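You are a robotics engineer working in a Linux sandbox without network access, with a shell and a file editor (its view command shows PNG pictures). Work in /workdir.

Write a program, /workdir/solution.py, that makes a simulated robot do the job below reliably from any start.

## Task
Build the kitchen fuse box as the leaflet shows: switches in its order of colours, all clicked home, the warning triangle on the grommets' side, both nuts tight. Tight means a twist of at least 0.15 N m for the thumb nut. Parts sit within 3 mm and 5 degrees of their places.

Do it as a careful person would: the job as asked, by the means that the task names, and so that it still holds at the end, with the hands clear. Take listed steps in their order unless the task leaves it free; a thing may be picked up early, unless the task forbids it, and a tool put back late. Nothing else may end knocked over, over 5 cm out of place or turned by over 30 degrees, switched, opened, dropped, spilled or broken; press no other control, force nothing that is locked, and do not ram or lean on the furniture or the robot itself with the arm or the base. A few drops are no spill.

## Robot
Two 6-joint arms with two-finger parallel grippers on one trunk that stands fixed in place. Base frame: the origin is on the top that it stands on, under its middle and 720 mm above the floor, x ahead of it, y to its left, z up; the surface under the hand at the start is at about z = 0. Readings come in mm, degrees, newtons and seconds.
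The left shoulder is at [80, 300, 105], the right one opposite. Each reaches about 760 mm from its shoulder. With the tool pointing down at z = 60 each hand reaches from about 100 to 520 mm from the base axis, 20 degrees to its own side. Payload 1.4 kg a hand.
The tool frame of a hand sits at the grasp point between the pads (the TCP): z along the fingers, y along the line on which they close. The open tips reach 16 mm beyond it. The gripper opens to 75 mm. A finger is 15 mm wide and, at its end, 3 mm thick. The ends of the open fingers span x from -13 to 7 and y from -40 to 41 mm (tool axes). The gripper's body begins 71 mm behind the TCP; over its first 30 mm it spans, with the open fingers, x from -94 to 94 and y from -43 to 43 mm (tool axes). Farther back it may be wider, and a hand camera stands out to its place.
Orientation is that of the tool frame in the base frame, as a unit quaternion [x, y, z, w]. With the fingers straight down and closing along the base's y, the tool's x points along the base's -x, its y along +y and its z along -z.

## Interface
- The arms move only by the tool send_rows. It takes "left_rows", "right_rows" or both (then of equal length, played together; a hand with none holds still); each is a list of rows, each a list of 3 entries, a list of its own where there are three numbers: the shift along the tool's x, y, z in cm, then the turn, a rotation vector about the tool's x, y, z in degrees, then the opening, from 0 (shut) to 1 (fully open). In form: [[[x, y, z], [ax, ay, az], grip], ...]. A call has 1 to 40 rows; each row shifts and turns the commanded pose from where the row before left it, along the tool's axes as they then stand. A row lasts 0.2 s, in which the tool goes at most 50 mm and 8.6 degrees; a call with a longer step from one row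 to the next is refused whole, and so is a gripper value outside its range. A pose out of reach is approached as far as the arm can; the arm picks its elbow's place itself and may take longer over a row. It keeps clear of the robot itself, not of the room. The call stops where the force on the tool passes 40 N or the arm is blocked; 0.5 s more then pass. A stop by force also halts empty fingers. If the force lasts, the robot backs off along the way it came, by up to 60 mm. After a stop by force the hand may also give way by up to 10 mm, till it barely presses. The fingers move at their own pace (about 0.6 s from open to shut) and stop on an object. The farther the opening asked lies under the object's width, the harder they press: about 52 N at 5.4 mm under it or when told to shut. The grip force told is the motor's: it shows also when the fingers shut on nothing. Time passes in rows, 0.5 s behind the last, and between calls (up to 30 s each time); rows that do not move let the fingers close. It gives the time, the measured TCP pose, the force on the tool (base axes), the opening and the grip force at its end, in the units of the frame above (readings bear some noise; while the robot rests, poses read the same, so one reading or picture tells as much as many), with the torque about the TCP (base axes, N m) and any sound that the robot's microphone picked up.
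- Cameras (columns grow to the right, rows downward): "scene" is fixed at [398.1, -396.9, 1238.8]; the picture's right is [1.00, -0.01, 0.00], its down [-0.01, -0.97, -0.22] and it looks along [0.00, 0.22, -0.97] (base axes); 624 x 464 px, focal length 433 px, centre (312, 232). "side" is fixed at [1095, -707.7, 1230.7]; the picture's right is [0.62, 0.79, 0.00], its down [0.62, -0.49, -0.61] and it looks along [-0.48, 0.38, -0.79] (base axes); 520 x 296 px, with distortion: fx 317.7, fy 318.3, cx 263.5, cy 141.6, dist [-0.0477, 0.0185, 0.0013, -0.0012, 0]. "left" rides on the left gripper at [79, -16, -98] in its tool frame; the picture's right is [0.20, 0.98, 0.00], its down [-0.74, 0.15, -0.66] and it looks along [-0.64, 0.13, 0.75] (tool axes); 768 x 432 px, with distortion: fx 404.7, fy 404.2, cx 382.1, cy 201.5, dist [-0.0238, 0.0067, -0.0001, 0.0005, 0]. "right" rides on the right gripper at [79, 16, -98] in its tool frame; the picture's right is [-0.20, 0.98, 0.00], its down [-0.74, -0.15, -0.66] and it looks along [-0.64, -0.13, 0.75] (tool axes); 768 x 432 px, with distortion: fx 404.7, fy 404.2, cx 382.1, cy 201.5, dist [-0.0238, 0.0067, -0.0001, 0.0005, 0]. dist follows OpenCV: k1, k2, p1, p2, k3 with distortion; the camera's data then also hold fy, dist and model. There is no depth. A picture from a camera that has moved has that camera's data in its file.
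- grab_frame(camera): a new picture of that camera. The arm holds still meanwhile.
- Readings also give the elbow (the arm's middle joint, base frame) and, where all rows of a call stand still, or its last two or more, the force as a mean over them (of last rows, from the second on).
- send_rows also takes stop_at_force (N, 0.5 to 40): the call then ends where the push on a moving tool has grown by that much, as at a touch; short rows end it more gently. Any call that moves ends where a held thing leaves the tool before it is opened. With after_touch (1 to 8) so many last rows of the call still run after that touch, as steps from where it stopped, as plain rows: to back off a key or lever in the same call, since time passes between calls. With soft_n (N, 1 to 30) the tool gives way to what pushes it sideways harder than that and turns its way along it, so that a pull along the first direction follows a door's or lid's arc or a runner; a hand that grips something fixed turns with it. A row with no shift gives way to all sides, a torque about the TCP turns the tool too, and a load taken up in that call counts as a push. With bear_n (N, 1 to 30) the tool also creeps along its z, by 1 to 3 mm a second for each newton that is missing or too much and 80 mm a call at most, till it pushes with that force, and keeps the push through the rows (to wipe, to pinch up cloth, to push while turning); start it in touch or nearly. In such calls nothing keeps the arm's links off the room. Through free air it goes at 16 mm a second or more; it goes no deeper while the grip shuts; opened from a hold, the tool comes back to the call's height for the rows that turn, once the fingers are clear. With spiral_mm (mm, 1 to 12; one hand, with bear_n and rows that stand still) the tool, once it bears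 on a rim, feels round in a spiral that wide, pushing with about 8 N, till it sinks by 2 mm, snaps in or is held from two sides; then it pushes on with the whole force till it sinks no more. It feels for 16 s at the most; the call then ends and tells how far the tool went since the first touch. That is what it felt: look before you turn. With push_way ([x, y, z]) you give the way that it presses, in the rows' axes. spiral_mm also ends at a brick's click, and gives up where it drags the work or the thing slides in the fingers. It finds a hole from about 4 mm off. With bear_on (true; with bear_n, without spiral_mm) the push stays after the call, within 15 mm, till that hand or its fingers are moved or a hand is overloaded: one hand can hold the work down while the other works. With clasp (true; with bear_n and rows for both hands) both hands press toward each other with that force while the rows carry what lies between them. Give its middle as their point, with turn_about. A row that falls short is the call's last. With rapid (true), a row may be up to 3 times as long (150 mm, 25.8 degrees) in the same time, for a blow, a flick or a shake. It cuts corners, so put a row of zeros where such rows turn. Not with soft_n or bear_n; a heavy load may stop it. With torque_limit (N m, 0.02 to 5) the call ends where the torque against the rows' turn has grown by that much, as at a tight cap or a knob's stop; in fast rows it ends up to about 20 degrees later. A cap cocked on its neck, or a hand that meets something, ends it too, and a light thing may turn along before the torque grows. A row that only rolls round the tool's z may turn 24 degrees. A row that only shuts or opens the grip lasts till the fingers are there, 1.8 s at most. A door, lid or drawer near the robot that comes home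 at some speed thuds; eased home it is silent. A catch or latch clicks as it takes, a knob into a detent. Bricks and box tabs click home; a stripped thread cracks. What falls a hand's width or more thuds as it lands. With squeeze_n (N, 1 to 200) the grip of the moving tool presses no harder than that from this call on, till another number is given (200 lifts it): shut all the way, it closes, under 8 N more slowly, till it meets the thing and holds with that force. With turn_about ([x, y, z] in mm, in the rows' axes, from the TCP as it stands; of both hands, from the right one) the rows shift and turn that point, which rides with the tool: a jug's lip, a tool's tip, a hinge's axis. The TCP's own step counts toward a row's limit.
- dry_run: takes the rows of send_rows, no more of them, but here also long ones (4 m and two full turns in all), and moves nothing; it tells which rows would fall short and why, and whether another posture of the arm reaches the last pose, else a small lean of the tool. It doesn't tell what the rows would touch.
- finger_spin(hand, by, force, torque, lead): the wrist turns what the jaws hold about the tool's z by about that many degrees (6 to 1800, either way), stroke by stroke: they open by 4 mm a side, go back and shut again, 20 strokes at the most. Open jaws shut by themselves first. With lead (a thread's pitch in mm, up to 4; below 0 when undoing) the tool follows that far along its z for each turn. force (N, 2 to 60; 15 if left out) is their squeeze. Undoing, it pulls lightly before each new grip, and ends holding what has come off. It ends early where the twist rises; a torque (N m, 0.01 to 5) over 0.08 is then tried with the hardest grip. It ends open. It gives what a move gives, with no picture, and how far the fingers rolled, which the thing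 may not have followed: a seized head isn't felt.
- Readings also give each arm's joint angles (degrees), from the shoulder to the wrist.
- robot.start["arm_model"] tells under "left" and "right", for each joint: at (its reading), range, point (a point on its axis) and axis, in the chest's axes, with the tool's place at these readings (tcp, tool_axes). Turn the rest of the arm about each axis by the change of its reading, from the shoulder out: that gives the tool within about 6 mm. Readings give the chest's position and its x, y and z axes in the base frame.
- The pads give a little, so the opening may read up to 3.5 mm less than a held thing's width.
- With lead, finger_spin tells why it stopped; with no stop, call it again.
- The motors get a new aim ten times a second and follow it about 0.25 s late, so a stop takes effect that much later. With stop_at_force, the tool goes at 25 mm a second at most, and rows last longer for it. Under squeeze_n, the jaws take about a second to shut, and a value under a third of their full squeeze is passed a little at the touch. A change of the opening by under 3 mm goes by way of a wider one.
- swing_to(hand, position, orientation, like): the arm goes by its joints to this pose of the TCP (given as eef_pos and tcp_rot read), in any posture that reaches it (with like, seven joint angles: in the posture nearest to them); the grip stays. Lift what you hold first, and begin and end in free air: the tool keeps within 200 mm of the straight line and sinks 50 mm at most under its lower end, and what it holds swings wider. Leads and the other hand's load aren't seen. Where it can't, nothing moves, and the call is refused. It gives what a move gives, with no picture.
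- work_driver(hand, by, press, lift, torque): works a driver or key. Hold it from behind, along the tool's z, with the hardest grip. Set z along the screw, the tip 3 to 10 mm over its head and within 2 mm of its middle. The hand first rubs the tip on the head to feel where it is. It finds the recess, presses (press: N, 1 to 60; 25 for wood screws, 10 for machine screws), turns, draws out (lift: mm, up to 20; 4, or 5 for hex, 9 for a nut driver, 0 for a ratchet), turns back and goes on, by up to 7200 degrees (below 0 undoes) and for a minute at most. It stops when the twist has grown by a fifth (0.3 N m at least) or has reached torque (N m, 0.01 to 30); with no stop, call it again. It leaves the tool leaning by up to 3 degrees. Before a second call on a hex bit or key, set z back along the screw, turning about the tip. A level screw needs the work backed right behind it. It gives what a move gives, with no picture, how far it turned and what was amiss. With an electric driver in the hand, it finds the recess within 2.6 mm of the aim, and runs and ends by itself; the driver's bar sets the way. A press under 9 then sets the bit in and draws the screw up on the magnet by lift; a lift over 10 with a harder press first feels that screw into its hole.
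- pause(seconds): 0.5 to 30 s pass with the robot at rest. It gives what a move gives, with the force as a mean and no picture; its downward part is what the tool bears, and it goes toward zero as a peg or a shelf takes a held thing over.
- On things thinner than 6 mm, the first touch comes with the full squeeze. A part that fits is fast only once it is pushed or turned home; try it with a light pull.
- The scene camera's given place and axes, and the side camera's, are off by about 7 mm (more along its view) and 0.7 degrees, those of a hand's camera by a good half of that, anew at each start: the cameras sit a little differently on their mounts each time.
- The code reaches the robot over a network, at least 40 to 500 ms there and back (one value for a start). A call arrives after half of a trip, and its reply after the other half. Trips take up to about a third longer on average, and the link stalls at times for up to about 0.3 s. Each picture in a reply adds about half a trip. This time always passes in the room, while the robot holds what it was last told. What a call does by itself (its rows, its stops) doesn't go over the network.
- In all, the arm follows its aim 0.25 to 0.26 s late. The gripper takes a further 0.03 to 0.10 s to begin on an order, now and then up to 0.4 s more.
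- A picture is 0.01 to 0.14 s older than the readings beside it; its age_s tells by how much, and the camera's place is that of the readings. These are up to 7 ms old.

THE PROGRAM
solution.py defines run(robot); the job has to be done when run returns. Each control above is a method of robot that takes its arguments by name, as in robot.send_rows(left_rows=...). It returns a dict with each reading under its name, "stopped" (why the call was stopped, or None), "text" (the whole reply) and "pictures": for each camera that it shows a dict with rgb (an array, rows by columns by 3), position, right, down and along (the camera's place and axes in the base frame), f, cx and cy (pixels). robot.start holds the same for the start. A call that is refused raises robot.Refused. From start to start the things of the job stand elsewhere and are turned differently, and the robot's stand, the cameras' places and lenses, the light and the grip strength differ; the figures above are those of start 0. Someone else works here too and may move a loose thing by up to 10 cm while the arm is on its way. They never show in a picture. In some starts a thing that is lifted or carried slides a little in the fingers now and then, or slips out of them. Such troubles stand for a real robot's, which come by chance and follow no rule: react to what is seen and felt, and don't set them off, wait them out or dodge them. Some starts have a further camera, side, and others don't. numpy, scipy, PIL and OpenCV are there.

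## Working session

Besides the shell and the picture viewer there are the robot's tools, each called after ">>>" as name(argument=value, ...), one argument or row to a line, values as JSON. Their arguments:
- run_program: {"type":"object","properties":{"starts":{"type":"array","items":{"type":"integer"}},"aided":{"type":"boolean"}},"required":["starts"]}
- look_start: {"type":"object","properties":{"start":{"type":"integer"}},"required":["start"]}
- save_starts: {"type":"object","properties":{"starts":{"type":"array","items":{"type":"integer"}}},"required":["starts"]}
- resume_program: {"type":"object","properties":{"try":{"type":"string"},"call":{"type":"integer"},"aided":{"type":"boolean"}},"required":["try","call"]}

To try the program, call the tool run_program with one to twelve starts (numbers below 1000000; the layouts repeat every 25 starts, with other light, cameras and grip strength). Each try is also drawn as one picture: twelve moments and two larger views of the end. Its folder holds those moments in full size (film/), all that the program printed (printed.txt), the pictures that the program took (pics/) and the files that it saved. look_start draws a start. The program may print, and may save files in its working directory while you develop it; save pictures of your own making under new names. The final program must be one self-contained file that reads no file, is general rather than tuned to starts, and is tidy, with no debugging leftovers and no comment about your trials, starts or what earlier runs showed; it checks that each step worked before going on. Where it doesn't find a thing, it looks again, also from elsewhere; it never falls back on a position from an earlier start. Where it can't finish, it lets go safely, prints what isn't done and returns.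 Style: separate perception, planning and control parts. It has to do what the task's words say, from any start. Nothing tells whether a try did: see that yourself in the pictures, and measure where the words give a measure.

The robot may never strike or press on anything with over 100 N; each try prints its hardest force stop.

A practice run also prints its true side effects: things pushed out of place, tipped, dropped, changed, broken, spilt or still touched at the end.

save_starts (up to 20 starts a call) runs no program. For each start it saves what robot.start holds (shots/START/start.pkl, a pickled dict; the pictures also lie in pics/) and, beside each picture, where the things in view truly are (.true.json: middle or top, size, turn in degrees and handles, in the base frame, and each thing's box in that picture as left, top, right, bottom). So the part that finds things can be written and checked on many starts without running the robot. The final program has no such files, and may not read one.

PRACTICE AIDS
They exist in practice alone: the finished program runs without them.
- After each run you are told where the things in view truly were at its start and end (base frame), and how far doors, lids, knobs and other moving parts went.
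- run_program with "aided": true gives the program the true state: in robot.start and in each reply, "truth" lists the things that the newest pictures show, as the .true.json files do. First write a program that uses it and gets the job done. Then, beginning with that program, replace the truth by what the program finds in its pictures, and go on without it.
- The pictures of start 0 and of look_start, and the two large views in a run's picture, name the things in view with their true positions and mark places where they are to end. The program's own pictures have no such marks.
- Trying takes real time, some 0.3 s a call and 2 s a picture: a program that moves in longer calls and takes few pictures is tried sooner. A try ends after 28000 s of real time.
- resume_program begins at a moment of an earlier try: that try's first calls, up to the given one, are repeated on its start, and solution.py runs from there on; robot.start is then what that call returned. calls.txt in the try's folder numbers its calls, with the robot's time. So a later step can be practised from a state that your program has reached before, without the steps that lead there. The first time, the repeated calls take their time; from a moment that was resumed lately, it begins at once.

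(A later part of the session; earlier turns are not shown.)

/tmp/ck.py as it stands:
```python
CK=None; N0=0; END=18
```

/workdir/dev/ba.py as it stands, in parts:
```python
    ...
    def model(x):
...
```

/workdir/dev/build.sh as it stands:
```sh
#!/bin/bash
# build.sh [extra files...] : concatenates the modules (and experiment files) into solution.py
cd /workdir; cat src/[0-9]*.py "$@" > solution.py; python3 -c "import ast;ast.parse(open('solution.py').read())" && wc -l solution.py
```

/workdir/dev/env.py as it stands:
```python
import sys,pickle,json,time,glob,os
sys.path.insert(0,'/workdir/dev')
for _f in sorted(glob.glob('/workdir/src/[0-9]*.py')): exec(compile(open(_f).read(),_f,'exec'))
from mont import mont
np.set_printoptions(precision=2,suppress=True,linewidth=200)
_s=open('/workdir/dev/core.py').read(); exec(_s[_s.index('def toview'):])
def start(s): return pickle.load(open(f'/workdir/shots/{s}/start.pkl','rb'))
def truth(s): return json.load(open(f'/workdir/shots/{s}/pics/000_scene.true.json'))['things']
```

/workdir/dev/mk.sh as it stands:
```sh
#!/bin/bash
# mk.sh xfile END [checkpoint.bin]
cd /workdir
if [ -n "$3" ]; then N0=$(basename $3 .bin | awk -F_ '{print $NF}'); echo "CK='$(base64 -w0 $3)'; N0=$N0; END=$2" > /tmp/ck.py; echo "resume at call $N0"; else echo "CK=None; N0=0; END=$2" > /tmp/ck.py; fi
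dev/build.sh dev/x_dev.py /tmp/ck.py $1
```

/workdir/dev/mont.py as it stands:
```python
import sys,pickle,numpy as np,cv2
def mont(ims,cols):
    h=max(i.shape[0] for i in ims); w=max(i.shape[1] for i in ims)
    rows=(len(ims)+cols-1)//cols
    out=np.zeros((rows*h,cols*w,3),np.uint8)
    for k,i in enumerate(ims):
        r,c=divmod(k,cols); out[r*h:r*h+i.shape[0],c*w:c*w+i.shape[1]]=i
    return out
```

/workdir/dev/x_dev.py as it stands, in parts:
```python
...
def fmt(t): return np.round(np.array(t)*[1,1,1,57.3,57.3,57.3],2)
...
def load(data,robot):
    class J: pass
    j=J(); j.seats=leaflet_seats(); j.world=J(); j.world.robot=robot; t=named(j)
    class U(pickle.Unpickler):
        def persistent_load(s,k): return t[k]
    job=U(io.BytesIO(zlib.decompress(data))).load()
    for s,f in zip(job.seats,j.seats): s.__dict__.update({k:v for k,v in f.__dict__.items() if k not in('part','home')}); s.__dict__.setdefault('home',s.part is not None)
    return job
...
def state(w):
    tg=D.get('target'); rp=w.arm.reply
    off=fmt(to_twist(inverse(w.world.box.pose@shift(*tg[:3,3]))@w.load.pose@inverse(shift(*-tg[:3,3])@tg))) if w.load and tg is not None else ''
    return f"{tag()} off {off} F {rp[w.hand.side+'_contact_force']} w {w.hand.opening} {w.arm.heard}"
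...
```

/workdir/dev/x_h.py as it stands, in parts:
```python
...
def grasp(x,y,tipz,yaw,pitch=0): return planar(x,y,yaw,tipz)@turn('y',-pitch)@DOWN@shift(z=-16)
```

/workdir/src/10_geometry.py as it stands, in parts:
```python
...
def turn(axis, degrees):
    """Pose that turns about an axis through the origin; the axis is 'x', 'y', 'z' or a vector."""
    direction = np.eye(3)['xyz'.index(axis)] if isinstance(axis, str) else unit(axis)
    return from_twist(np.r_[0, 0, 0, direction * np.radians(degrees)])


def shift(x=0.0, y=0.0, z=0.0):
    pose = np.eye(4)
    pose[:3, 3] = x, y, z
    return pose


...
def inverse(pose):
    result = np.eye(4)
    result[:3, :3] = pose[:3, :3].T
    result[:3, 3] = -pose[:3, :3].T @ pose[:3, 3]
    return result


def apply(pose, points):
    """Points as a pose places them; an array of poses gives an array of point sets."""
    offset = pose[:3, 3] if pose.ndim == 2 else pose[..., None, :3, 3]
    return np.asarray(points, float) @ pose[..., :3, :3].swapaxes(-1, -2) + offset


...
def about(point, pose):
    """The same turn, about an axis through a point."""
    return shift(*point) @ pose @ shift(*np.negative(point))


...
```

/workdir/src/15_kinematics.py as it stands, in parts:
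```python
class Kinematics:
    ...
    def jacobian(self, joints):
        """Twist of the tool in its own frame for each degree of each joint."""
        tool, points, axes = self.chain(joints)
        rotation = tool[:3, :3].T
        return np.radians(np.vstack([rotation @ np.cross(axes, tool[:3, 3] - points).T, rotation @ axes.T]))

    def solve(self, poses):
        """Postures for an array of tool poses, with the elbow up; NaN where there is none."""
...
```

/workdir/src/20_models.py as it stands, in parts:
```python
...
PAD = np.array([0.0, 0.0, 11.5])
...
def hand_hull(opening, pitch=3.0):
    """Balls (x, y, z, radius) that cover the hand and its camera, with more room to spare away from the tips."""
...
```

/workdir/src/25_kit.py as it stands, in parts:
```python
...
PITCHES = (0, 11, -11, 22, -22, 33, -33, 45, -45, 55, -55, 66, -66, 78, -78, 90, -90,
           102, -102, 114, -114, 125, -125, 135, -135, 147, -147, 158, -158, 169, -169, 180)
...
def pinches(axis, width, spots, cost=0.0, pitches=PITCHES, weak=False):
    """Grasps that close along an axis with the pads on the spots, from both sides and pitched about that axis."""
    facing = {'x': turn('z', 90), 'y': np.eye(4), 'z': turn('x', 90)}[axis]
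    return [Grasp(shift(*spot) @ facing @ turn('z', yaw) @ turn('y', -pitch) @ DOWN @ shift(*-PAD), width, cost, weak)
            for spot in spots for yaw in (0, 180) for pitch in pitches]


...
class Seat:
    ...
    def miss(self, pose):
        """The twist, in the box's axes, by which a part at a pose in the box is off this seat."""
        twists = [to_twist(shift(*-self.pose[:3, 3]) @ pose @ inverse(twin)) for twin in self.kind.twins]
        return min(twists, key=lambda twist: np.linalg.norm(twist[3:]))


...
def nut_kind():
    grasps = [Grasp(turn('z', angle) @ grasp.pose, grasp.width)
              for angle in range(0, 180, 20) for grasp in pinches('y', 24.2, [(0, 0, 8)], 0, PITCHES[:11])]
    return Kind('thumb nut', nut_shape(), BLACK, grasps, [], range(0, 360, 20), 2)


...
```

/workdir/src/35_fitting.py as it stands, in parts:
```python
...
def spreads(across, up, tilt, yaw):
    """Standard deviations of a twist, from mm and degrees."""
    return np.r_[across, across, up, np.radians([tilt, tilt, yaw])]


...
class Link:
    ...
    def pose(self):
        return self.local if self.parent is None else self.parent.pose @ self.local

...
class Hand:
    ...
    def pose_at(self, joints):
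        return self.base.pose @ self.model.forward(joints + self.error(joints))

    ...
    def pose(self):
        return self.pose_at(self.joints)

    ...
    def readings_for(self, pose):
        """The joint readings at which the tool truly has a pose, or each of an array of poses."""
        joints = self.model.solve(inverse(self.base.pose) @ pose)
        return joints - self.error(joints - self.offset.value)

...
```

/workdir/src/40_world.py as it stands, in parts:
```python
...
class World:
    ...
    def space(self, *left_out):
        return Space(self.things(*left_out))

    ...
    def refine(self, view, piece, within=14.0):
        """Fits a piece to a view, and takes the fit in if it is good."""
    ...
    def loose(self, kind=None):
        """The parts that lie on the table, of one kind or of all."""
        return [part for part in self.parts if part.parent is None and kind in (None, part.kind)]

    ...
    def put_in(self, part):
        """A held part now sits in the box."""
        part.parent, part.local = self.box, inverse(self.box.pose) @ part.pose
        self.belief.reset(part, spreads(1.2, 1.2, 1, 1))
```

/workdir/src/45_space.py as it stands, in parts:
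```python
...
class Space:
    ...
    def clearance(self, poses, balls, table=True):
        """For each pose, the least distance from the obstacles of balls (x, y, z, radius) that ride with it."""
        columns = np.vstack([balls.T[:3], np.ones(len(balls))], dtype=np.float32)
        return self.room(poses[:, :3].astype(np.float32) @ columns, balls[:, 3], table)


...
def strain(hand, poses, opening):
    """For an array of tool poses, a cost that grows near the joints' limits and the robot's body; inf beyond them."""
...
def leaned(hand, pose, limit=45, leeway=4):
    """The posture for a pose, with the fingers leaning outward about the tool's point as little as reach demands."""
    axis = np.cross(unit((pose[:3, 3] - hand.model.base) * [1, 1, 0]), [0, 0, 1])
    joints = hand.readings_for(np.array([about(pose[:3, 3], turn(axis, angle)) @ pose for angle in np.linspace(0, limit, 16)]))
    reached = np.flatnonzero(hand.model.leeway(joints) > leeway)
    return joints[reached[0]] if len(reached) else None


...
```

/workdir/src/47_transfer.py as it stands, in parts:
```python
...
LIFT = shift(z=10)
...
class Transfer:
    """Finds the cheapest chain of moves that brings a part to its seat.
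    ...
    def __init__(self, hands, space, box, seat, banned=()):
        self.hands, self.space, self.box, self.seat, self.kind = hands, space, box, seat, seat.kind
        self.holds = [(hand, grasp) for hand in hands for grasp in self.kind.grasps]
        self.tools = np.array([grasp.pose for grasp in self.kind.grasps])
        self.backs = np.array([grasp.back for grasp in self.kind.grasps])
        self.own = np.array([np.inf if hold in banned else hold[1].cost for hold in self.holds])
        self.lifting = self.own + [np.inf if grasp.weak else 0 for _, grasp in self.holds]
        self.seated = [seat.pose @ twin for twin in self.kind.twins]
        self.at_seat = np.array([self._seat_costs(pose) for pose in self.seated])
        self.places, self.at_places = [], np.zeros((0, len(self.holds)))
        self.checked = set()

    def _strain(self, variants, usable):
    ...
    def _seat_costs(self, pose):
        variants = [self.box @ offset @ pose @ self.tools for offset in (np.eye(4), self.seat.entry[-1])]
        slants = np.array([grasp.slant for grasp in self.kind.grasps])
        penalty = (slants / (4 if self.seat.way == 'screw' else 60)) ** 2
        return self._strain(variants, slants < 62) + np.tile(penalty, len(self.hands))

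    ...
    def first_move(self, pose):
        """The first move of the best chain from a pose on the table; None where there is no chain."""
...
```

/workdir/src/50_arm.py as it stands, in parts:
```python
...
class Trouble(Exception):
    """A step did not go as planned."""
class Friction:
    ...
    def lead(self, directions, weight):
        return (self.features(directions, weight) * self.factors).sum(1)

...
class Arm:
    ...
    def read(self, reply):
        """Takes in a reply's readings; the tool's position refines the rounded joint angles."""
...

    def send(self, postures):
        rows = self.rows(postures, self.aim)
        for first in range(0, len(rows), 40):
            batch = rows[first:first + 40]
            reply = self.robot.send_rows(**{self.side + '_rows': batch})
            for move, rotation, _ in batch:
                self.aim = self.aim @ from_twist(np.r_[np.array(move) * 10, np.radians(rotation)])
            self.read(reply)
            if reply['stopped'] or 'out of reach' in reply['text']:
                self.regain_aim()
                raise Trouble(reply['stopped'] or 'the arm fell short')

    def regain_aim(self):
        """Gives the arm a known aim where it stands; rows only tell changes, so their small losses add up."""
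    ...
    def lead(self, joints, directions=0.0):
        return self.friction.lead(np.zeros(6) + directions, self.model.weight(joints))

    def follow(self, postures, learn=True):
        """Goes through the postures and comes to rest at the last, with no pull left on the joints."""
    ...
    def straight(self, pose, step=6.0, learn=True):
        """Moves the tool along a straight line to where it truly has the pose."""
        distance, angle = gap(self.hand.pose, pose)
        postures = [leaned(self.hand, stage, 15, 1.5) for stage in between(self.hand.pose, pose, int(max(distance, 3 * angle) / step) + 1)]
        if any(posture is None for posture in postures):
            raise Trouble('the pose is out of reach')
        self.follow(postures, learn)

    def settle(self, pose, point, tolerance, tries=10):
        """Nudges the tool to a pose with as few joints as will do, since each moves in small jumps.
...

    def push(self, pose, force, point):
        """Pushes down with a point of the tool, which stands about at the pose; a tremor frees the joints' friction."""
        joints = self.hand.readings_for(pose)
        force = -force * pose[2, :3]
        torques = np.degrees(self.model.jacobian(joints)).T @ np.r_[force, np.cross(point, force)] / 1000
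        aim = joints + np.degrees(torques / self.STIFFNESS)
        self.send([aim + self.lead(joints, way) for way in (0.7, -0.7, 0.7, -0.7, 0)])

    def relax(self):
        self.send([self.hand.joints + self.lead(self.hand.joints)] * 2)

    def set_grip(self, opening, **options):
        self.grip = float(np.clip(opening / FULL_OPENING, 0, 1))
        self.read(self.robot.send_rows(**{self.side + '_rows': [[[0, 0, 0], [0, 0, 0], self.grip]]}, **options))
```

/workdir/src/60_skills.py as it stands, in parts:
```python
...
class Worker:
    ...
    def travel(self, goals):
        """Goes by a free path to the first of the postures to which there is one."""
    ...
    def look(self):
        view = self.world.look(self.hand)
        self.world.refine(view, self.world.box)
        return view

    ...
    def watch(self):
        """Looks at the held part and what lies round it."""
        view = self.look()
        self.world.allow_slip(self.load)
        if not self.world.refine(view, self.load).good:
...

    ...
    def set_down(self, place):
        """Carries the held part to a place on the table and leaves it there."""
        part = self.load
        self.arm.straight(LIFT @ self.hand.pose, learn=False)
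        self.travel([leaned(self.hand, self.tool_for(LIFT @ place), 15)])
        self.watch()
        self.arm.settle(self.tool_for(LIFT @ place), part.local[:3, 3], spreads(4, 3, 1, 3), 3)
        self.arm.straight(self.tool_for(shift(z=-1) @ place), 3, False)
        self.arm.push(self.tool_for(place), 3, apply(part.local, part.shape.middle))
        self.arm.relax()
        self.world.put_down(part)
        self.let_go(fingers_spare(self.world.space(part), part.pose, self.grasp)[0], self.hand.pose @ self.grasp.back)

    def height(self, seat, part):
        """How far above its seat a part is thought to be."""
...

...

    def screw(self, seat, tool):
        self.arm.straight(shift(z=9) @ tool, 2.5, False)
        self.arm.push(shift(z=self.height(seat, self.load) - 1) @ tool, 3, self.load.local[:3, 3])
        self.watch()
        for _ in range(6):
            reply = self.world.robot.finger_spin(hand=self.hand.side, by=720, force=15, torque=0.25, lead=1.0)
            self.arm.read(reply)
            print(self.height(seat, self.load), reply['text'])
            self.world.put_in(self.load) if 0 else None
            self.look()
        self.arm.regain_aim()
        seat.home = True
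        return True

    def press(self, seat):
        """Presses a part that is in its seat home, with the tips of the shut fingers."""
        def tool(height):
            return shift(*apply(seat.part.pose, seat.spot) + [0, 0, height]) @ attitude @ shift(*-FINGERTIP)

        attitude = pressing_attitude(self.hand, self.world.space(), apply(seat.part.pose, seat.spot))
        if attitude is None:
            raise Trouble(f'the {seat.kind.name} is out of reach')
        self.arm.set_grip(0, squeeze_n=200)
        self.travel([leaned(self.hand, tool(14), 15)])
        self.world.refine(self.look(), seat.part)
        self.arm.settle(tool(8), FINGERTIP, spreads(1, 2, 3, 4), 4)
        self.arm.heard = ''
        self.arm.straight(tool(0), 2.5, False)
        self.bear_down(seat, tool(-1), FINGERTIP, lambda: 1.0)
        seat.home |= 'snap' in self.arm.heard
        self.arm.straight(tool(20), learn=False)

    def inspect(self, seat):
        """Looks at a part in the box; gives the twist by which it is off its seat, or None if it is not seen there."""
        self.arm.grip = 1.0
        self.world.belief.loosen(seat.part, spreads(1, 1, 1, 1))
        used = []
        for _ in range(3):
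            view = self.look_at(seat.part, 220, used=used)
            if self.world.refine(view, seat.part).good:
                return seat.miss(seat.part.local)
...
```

View /workdir/view/a.png

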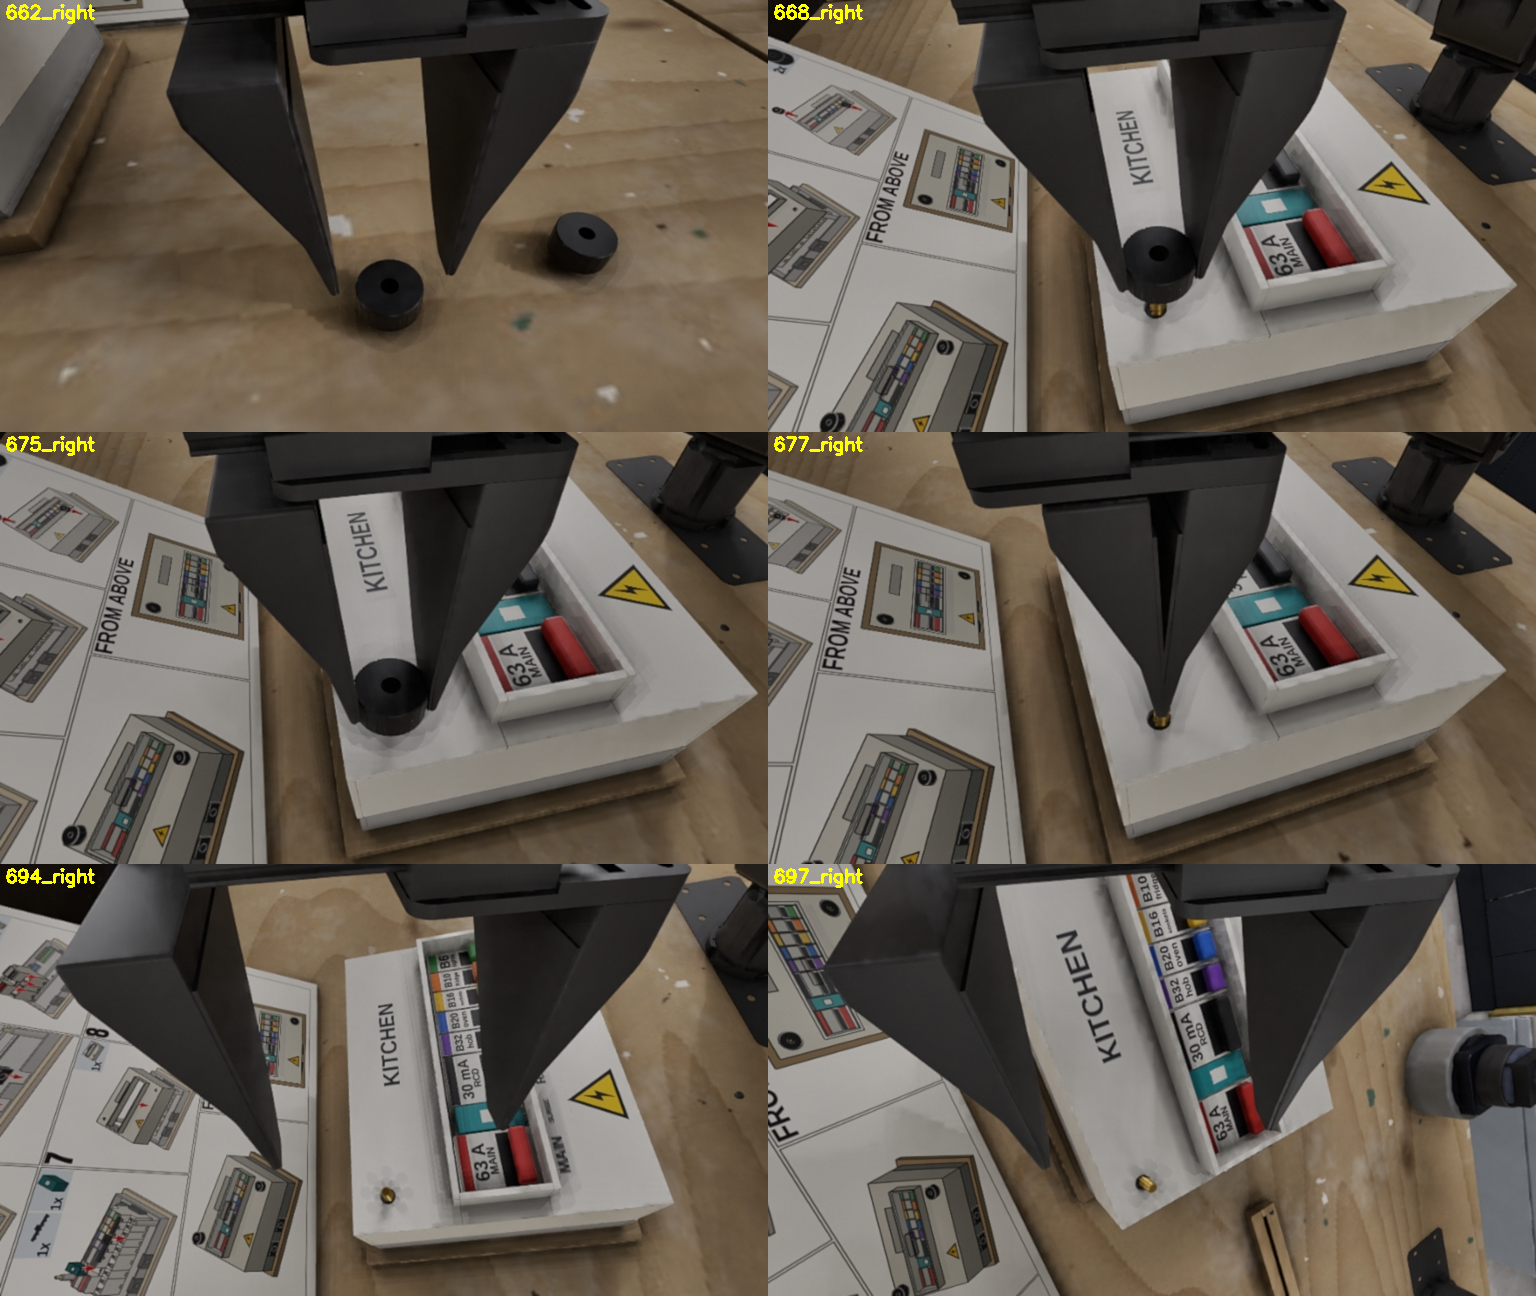

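```bash
cd /workdir; python3 - <<'E'
def sub(f,a,b,n=1):
    s=open(f).read(); assert a in s,(f,a); open(f,'w').write(s.replace(a,b) if n==0 else s.replace(a,b,n))
open('src/47_transfer.py','a').write('''

def turning_range(hand, space, tool, centre, opening):
    """The longest clockwise sweep about a vertical axis for which a tool has reach and room, as angles from its pose."""
    angles = np.arange(0, 360, 6)
    poses = np.array([about(centre, turn('z', -angle)) @ tool for angle in angles])
    free = np.isfinite(strain(hand, poses, opening) + strain(hand, shift(z=16) @ poses, opening))
    free &= space.clearance(poses, hand_hull(opening)) > 1
    lengths = [np.argmin(np.roll(free, -first)) for first in range(len(angles))]
    return angles[np.argmax(lengths)] + angles[:max(lengths)]
''')
sub('src/47_transfer.py',"""        self.at_seat = np.array([self._seat_costs(pose) for pose in self.seated])
""","""        self.at_seat = np.array([self._seat_costs(pose) for pose in self.seated])
        if seat.way == 'screw':
            self.at_seat += 12 * np.minimum(self.at_seat / 6, 1).mean(0) - 4
""")
sub('src/47_transfer.py',"penalty = (slants / (4 if self.seat.way == 'screw' else 60)) ** 2","penalty = (slants / (30 if self.seat.way == 'screw' else 60)) ** 2")
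sub('src/50_arm.py','''    def send(self, postures):
''','''    def send(self, postures, **options):
''')
sub('src/50_arm.py',"reply = self.robot.send_rows(**{self.side + '_rows': batch})","reply = self.robot.send_rows(**{self.side + '_rows': batch}, **options)")
sub('src/50_arm.py','''    def push(self, pose, force, point):
        """Pushes down with a point of the tool, which stands about at the pose; a tremor frees the joints' friction."""
        joints = self.hand.readings_for(pose)
        force = -force * pose[2, :3]
        torques = np.degrees(self.model.jacobian(joints)).T @ np.r_[force, np.cross(point, force)] / 1000
        aim = joints + np.degrees(torques / self.STIFFNESS)
''','''    def give(self, joints, force, point):
        """By how much the joints' aims must lie beyond a posture for a point of the tool to push down with a force."""
        force = -force * self.hand.pose_at(joints)[2, :3]
        torques = np.degrees(self.model.jacobian(joints)).T @ np.r_[force, np.cross(point, force)] / 1000
        return np.degrees(torques / self.STIFFNESS)

    def sweep(self, poses, force, point, **options):
        """Goes through the poses while pushing down, and stays pulled toward the last."""
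        path = np.vstack([self.hand.joints, self.hand.readings_for(poses)])
        directions = np.clip(np.diff(path, axis=0) / 0.1, -1, 1)
        aims = [joints + self.lead(joints, way) + self.give(joints, force, point) for joints, way in zip(path[1:], directions)]
        self.send(aims + [aims[-1]] * 2, **options)

    def push(self, pose, force, point):
        """Pushes down with a point of the tool, which stands about at the pose; a tremor frees the joints' friction."""
        joints = self.hand.readings_for(pose)
        aim = joints + self.give(joints, force, point)
''')
s=open('src/60_skills.py').read()
a=s.index('    def screw(self'); b=s.index('    def press(self')
s=s[:a]+'''    def screw(self, seat, tool):
        nut, w = self.load, self
        def rep(t):
            r = self.arm.reply; sd = self.hand.side
            print(t, state(self), 'h', round(self.height(seat, nut), 2), 'M', r[sd + '_moment'], 'j6', r[sd + '_joint angles'][-1], 'lag', (self.model_aim() - self.hand.joints), r[sd + '_grasp_force'])
        centre = apply(self.world.box.pose, seat.pose[:3, 3])
        angles = turning_range(self.hand, self.world.space(nut), tool, centre, 38)
        angles = angles - angles[0]
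        print('range', angles)
        def arc(height, drop=0.0, tool=tool):
            return np.array([shift(z=height - drop * a / 360) @ about(centre, turn('z', -a)) @ tool for a in angles])
        self.arm.straight(shift(z=9.5) @ tool, 2.5, False)
        self.arm.push(shift(z=self.height(seat, nut) - 1) @ tool, 3, nut.local[:3, 3])
        self.watch(); rep('on tip')
        h = self.height(seat, nut)
        self.arm.sweep(arc(h, 1.0), 3, nut.local[:3, 3]); rep('stroke')
        self.arm.relax(); self.watch(); rep('relaxed')
        h = self.height(seat, nut)
        self.arm.push(arc(h + 1)[-1], -5, nut.local[:3, 3]); rep('pull')
        self.watch(); rep('pull seen')
        if self.height(seat, nut) > h + 3:
            raise Trouble('not started')
        self.arm.push(arc(h)[-1], 0, nut.local[:3, 3]); self.arm.relax()
        local = nut.local
        for k in range(22):
            self.world.put_in(nut); self.load = None
            self.arm.set_grip(38)
            self.arm.follow(self.hand.readings_for(arc(h + 3)[::-1]), False)
            self.arm.regain_aim()
            self.world.refine(self.look(), nut)
            h = self.height(seat, nut)
            print('NUT', k, fmt(seat.miss(nut.local)))
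            centre = apply(self.world.box.pose, seat.pose[:3, 3])
            tool = self.world.box.pose @ D['target'] @ inverse(self.grasp.pose) if 0 else self.world.box.pose @ D['target'] @ self.grasp.pose
            self.arm.straight(arc(h, 0, tool)[0], 2, False)
            self.arm.settle(arc(h, 0, tool)[0], PAD, spreads(1.2, 1.5, 2, 4), 2)
            self.arm.set_grip(0, squeeze_n=18); rep('gripped')
            try:
                self.arm.sweep(arc(h, 1.5, tool), 1, PAD, torque_limit=0.25); rep('stroke')
            except Trouble as e:
                rep('STOP %s' % e); print(self.arm.reply['text'][-300:])
                if h < 1.5: break
            self.arm.relax(); rep('relaxed')
        self.arm.set_grip(38, squeeze_n=200)
        self.load = nut
        seat.home = True
        return True

    def model_aim(self):
        return self.hand.model.solve(self.arm.aim)

'''+s[b:]
s=s.replace('''        part = self.load
        self.arm.straight(LIFT @ self.hand.pose, learn=False)
        self.travel([leaned(self.hand, tool(seat.entry[0]), 15)])''','''        part = self.load
        if seat.way == 'screw':
            centre = apply(self.world.box.pose, seat.pose[:3, 3])
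            target = target @ turn('z', -turning_range(self.hand, self.world.space(part), tool(np.eye(4)), centre, 38)[1])
            D['target'] = target
        self.arm.straight(LIFT @ self.hand.pose, learn=False)
        self.travel([leaned(self.hand, tool(seat.entry[0]), 15)])''')
s=s.replace("angles = angles - angles[0]\n","angles = (angles - angles[0])[:-1]\n")
open('src/60_skills.py','w').write(s)
E
dev/mk.sh dev/x3.py 16 runs/020_start0/ck_15_594.bin
```

```text
resume at call 594
2290 solution.py
```

>>> resume_program(
  try="020_start0",
  call=594,
  aided=true,
)

```text
start 0: the program ran to its end; ended at 1267 s after 10 calls; force stops 0; side effects: fb nut1 is still touched; picture: runs/021_start0/film.png
truly, at the start (base frame, mm): busbar comb middle [97.0, 127.0, 5.0], turned -54.0 degrees; cable grommet middle [178.0, -248.0, 10.0], turned 167.0 degrees; cable grommet middle [187.0, -358.0, 10.0], turned -32.0 degrees; fuse box cover middle [623.0, -469.0, 34.0], turned -174.0 degrees; red main switch middle [589.0, 159.0, 41.0], turned 19.0 degrees; surge protector base middle [449.0, 232.0, 29.0], turned 143.0 degrees; black leakage switch middle [173.0, 314.0, 41.0], turned 157.0 degrees; purple hob breaker middle [355.0, 99.0, 41.0], turned -87.0 degrees; blue oven breaker middle [298.0, -12.0, 41.0], turned -87.0 degrees; yellow socket breaker middle [361.0, 213.0, 41.0], turned -119.0 degrees; orange fridge breaker middle [349.0, 48.0, 41.0], turned -86.0 degrees; green light breaker middle [397.0, 149.0, 41.0], turned -86.0 degrees; surge cartridge middle [237.0, 179.0, 12.0], turned 174.0 degrees; blue neutral bar middle [305.0, -387.0, 12.0], turned -61.0 degrees; green earth bar middle [526.0, 287.0, 12.0], turned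 -115.0 degrees; clear window middle [388.0, -568.0, 9.0], turned -18.0 degrees
truly, at the end (base frame, mm): busbar comb middle [294.0, -216.0, 72.0], turned 90.0 degrees; cable grommet middle [247.0, -125.0, 26.0], turned 90.0 degrees; fuse box cover middle [331.0, -179.0, 71.0], turned -90.0 degrees; red main switch middle [330.0, -108.0, 59.0], turned -89.0 degrees; surge protector base middle [330.0, -135.0, 48.0], turned -90.0 degrees; black leakage switch middle [330.0, -162.0, 59.0], turned -90.0 degrees; purple hob breaker middle [330.0, -189.0, 59.0], turned -90.0 degrees; blue oven breaker middle [330.0, -207.0, 59.0], turned -90.0 degrees; yellow socket breaker middle [330.0, -225.0, 59.0], turned -90.0 degrees; orange fridge breaker middle [330.0, -243.0, 59.0], turned -90.0 degrees; green light breaker middle [330.0, -261.0, 59.0], turned -90.0 degrees; surge cartridge middle [330.0, -135.0, 80.0], turned 90.0 degrees; blue neutral bar middle [394.0, -155.0, 28.0], turned -90.0 degrees; green earth bar middle [394.0, -235.0, 28.0], turned -90.0 degrees; clear window middle [388.0, -568.0, 9.0], turned -18.0 degrees; thumb nut middle [177.0, -439.0, 9.0], turned -159.0 degrees
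[0 t=0] === seat 15 thumb nut wall 2 robot 0
  [0 t=0] take thumb nut [ 185. -523.    8.] right slant 11 width 24.2 at [-1.68  1.41 19.29]
    [3 t=1255] fit thumb nut edges 0.61 of 88, colours 0.71 [-2.01 -1.54  0.65 -0.14  0.02 -0.84]  
    [6 t=1260] fit thumb nut edges 0.54 of 86, colours 0.67 [0.51 0.43 0.44 0.04 0.11 0.84]  
    settled 0.75 [6 t=1260] off  F [-0.1, -0.7, -0.1] w 37.0 
    settled 0.66 [9 t=1266] off  F [0.5, -0.4, -0.5] w 37.0 
  [10 t=1267] width 23.4
  [10 t=1267] insert
Traceback (most recent call last):
  File "solution.py", line 2282, in run
    if not s.part: job.fill(s)
                   ~~~~~~~~^^^
  File "solution.py", line 2227, in g
    r=f(s,*a,**k)
  File "solution.py", line 2171, in fill
    worker.insert(seat, move.target)
    ~~~~~~~~~~~~~^^^^^^^^^^^^^^^^^^^
  File "solution.py", line 2227, in g
    r=f(s,*a,**k)
  File "solution.py", line 2024, in insert
    target = target @ turn('z', -turning_range(self.hand, self.world.space(part), tool(np.eye(4)), centre, 38)[1])
                                 ~~~~~~~~~~~~~~~~~~~~~~~~~~~~~~~~~~~~~~~~~~~~~~~~~~~~~~~~~~~~~~~~~~~~~~~~~~~~~^^^
IndexError: index 1 is out of bounds for axis 0 with size 0
```

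```bash
cd /workdir; export OMP_NUM_THREADS=1 OPENBLAS_NUM_THREADS=1; cat > dev/ck.py <<'E'
exec(open('/workdir/dev/env.py').read())
exec(open('/workdir/dev/x_dev.py').read())
import types
def loadck(f):
    class U(pickle.Unpickler): pass
    return load(open(f,'rb').read(),None)
E
cat > /tmp/a.py <<'E'
exec(open('/workdir/dev/ck.py').read())
job=loadck('/workdir/runs/020_start0/ck_15_594.bin'); w=job.world
seat=job.seats[15]; p=w.loose(seat.kind)[1]
m=Transfer(w.hands,w.space(p),w.box.pose,seat).first_move(p.pose); print(m.cost,m.grasp.slant)
centre=apply(w.box.pose,seat.pose[:3,3]); tool=w.box.pose@m.target@m.grasp.pose
angles = np.arange(0, 360, 12); hand=m.hand
poses = np.array([about(centre, turn('z', -angle)) @ tool for angle in angles])
print(np.c_[angles,hand.readings_for(poses),strain(hand,poses,38),strain(hand,shift(z=16)@poses,38),w.space(p).clearance(poses,hand_hull(38))])
E
python3 /tmp/a.py
```

```text
4.325703588408177 10.999999999999993
[[   0.     31.77   29.37   71.31   73.77   83.44  -40.4     0.      0.      1.29]
 [  12.     31.54   29.23   71.59   72.43   85.33  -28.71    0.      0.      1.25]
 [  24.     31.28   29.13   71.78   71.54   87.43  -17.12    0.      0.      1.21]
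 [  36.     31.02   29.07   71.89   71.13   89.64   -5.59    0.      0.      1.18]
 [  48.     30.75   29.06   71.9    71.22   91.87    5.93    0.      0.      1.16]
 [  60.     30.5    29.1    71.82   71.8    94.05   17.48    0.      0.      1.15]
 [  72.     30.26   29.18   71.65   72.85   96.08   29.1     0.      0.      1.16]
 [  84.     30.05   29.31   71.39   74.34   97.87   40.84    0.      0.      1.17]
 [  96.     29.89   29.49   71.06   76.21   99.35   52.69    0.      0.07    1.19]
 [ 108.     29.77   29.71   70.67   78.38  100.46   64.68    0.      0.65    1.2 ]
 [ 120.     29.7    29.96   70.25   80.75  101.13   76.79    0.19    1.97    1.23]
 [ 132.     29.69   30.24   69.82   83.22  101.33   88.98    1.11     inf    1.28]
 [ 144.     29.73   30.52   69.41   85.66  101.04  101.24     inf     inf    1.25]
 [ 156.     29.83   30.79   69.04   87.97  100.27  113.5      inf     inf    1.2 ]
 [ 168.     29.98   31.03   68.72   90.04   99.05  125.75     inf     inf    1.16]
 [ 180.     30.18   31.24   68.47   91.77   97.44  137.95     inf     inf    1.13]
 [ 192.     30.42   31.4    68.27   93.11   95.5   150.1      inf     inf    1.11]
 [ 204.     30.68   31.52   68.14   93.99   93.33  162.2      inf     inf    1.09]
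 [ 216.     30.96   31.58   68.06   94.4    91.02  174.26     inf     inf    1.11]
 [ 228.     31.24   31.59   68.04   94.31   88.68 -173.68     inf     inf    1.11]
 [ 240.     31.51   31.55   68.07   93.74   86.42 -161.61     inf     inf    1.13]
 [ 252.     31.75   31.45   68.17   92.69   84.33 -149.49     inf     inf    1.15]
 [ 264.     31.96   31.3    68.33   91.21   82.51 -137.33     inf     inf    1.16]
 [ 276.     32.12   31.1    68.57   89.35   81.05 -125.11     inf     inf    1.2 ]
 [ 288.     32.23   30.86   68.89   87.19   80.   -112.85     inf     inf    1.24]
 [ 300.     32.29   30.6    69.26   84.82   79.42 -100.59    2.11     inf    1.29]
 [ 312.     32.29   30.32   69.68   82.35   79.33  -88.36    0.7      inf    1.34]
 [ 324.     32.23   30.04   70.12   79.9    79.72  -76.19    0.05    1.42    1.39]
 [ 336.     32.12   29.79   70.56   77.58   80.56  -64.14    0.      0.37    1.38]
 [ 348.     31.97   29.56   70.96   75.51   81.82  -52.2     0.      0.01    1.33]]
```

```bash
cd /workdir; python3 - <<'E'
def sub(f,a,b,n=1):
    s=open(f).read(); assert a in s,(f,a); open(f,'w').write(s.replace(a,b) if n==0 else s.replace(a,b,n))
sub('src/47_transfer.py',"free &= space.clearance(poses, hand_hull(opening)) > 1","free &= space.clearance(shift(z=4) @ poses, hand_hull(opening)) > 1")
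sub('src/25_kit.py',"pinches('y', 24.2, [(0, 0, 8)], 0, PITCHES[:11])","pinches('y', 24.2, [(0, 0, 9.5)], 0, PITCHES[:11])")
E
dev/mk.sh dev/x3.py 16 runs/020_start0/ck_15_594.bin
```

```text
resume at call 594
2290 solution.py
```

>>> resume_program(
  try="020_start0",
  call=594,
  aided=true,
)

```text
start 0: the program ran to its end; ended at 1811 s after 222 calls; force stops 0; side effects: none; picture: runs/022_start0/film.png
truly, at the start (base frame, mm): busbar comb middle [97.0, 127.0, 5.0], turned -54.0 degrees; cable grommet middle [178.0, -248.0, 10.0], turned 167.0 degrees; cable grommet middle [187.0, -358.0, 10.0], turned -32.0 degrees; fuse box cover middle [623.0, -469.0, 34.0], turned -174.0 degrees; red main switch middle [589.0, 159.0, 41.0], turned 19.0 degrees; surge protector base middle [449.0, 232.0, 29.0], turned 143.0 degrees; black leakage switch middle [173.0, 314.0, 41.0], turned 157.0 degrees; purple hob breaker middle [355.0, 99.0, 41.0], turned -87.0 degrees; blue oven breaker middle [298.0, -12.0, 41.0], turned -87.0 degrees; yellow socket breaker middle [361.0, 213.0, 41.0], turned -119.0 degrees; orange fridge breaker middle [349.0, 48.0, 41.0], turned -86.0 degrees; green light breaker middle [397.0, 149.0, 41.0], turned -86.0 degrees; surge cartridge middle [237.0, 179.0, 12.0], turned 174.0 degrees; blue neutral bar middle [305.0, -387.0, 12.0], turned -61.0 degrees; green earth bar middle [526.0, 287.0, 12.0], turned -115.0 degrees; clear window middle [388.0, -568.0, 9.0], turned -18.0 degrees
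truly, at the end (base frame, mm): fuse box cover middle [331.0, -179.0, 71.0], turned -90.0 degrees; red main switch middle [330.0, -108.0, 59.0], turned -89.0 degrees; black leakage switch middle [330.0, -162.0, 59.0], turned -90.0 degrees; purple hob breaker middle [330.0, -189.0, 59.0], turned -90.0 degrees; blue oven breaker middle [330.0, -207.0, 59.0], turned -90.0 degrees; yellow socket breaker middle [330.0, -225.0, 59.0], turned -90.0 degrees; orange fridge breaker middle [330.0, -243.0, 59.0], turned -90.0 degrees; surge cartridge middle [330.0, -135.0, 80.0], turned 90.0 degrees; clear window middle [388.0, -568.0, 9.0], turned -18.0 degrees; thumb nut middle [177.0, -439.0, 9.0], turned -159.0 degrees; thumb nut middle [394.0, -95.0, 97.0], turned 8.0 degrees; fuse box leaflet middle [609.0, -132.0, 89.0], turned -90.0 degrees; sage flap door middle [190.0, 600.0, 12.0], turned -90.0 degrees; arm cover middle [35.0, 495.0, 8.0], turned -90.0 degrees; arm cover middle [35.0, 560.0, 8.0], turned -90.0 degrees; flap door leaflet middle [489.0, 600.0, 74.0], turned -90.0 degrees
.2] w 23.7  h 4.84 M [0.19, -0.1, 0.24] j6 63.3 lag [-0.23  1.81 -1.34  1.83  0.59  2.25] 15.6
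relaxed [190 t=1728] off  F [1.1, 0.0, 0.5] w 23.7  h 4.84 M [0.05, 0.1, 0.05] j6 63.3 lag [-0.09 -0.3  -0.29  0.1   0.03  0.02] 15.0
    [194 t=1737] fit thumb nut edges 0.74 of 86, colours 0.88 [ 0.12 -0.26  0.07  0.    0.17 -0.18]  est-true [-1.6 -3.4  2.1] yaw -9.9 tilt 0
NUT 19 [2.6  0.82 4.91 0.65 0.27 9.96]
    settled 0.58 [196 t=1742] off  F [1.8, 0.3, 0.6] w 37.8 
gripped [197 t=1744] off  F [0.1, 0.1, 0.0] w 24.0  h 4.91 M [0.06, 0.01, 0.03] j6 -75.1 lag [ 0.05 -0.29 -0.33  0.01  0.1   0.21] 15.3
stroke [198 t=1750] off  F [-3.3, -1.1, 0.2] w 23.8  h 4.91 M [0.07, -0.02, 0.27] j6 63.4 lag [-0.29  1.41 -0.88  1.42  0.37  2.15] 15.0
relaxed [199 t=1751] off  F [-2.4, 0.2, -1.1] w 23.8  h 4.91 M [0.08, -0.11, 0.02] j6 63.4 lag [-0.06 -0.18 -0.34  0.15  0.06  0.01] 14.6
    [203 t=1760] fit thumb nut edges 0.74 of 86, colours 0.88 [ 0.18  0.11 -0.04 -0.17 -0.3  -0.07]  est-true [-1.5 -3.3  2.1] yaw -10.0 tilt 0
NUT 20 [2.51 0.93 4.86 0.92 0.08 9.89]
    settled 0.66 [205 t=1765] off  F [0.6, -0.4, -0.2] w 37.7 
gripped [206 t=1767] off  F [0.7, -0.1, -0.3] w 24.0  h 4.86 M [0.01, -0.05, 0.02] j6 -75.7 lag [ 0.06 -0.21 -0.34  0.05  0.02  0.21] 15.5
stroke [207 t=1774] off  F [-4.9, -4.4, 0.5] w 23.6  h 4.86 M [0.16, -0.1, 0.25] j6 63.8 lag [-0.32  1.64 -1.12  1.51  0.48  1.74] 14.5
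relaxed [208 t=1774] off  F [-1.3, -1.3, -0.2] w 23.6  h 4.86 M [0.12, -0.11, 0.08] j6 63.8 lag [-0.15 -0.14 -0.4   0.22  0.06  0.02] 14.5
    [212 t=1783] fit thumb nut edges 0.74 of 86, colours 0.87 [ 0.03 -0.06 -0.03 -0.21 -0.24 -0.09]  est-true [-1.5 -3.3  2. ] yaw -9.1 tilt 0
NUT 21 [ 2.54  0.94  4.83  1.13 -0.15  9.8 ]
    settled 0.82 [213 t=1786] off  F [1.7, 1.5, 0.2] w 37.7 
gripped [214 t=1788] off  F [-0.5, 0.1, 0.5] w 23.5  h 4.83 M [0.02, 0.04, 0.01] j6 -76.3 lag [-0.05 -0.38 -0.21  0.    0.23  0.13] 14.3
stroke [215 t=1797] off  F [-3.4, -3.2, -0.7] w 23.7  h 4.83 M [0.02, 0.01, 0.24] j6 63.3 lag [-0.28  1.56 -1.22  1.79  0.36  2.25] 14.8
relaxed [216 t=1798] off  F [-1.5, 0.0, 0.1] w 23.7  h 4.83 M [-0.03, -0.02, 0.02] j6 63.3 lag [-0.07 -0.17 -0.39  0.16  0.07  0.01] 15.0
  [219 t=1803] SEATED thumb nut [  -2.71   -0.01    4.83   -1.12   -0.72 -110.2 ] [-82.46  64.94  91.83]
    [222 t=1810] fit thumb nut edges 0.87 of 86, colours 0.88 [-1.31  3.49 -2.3   1.93  1.62 -0.35]  est-true [-1.9 -0.5  0. ] yaw -8.4 tilt 0
MISS [-0.49  0.32  2.84 -0.17  1.88  9.42] True
```

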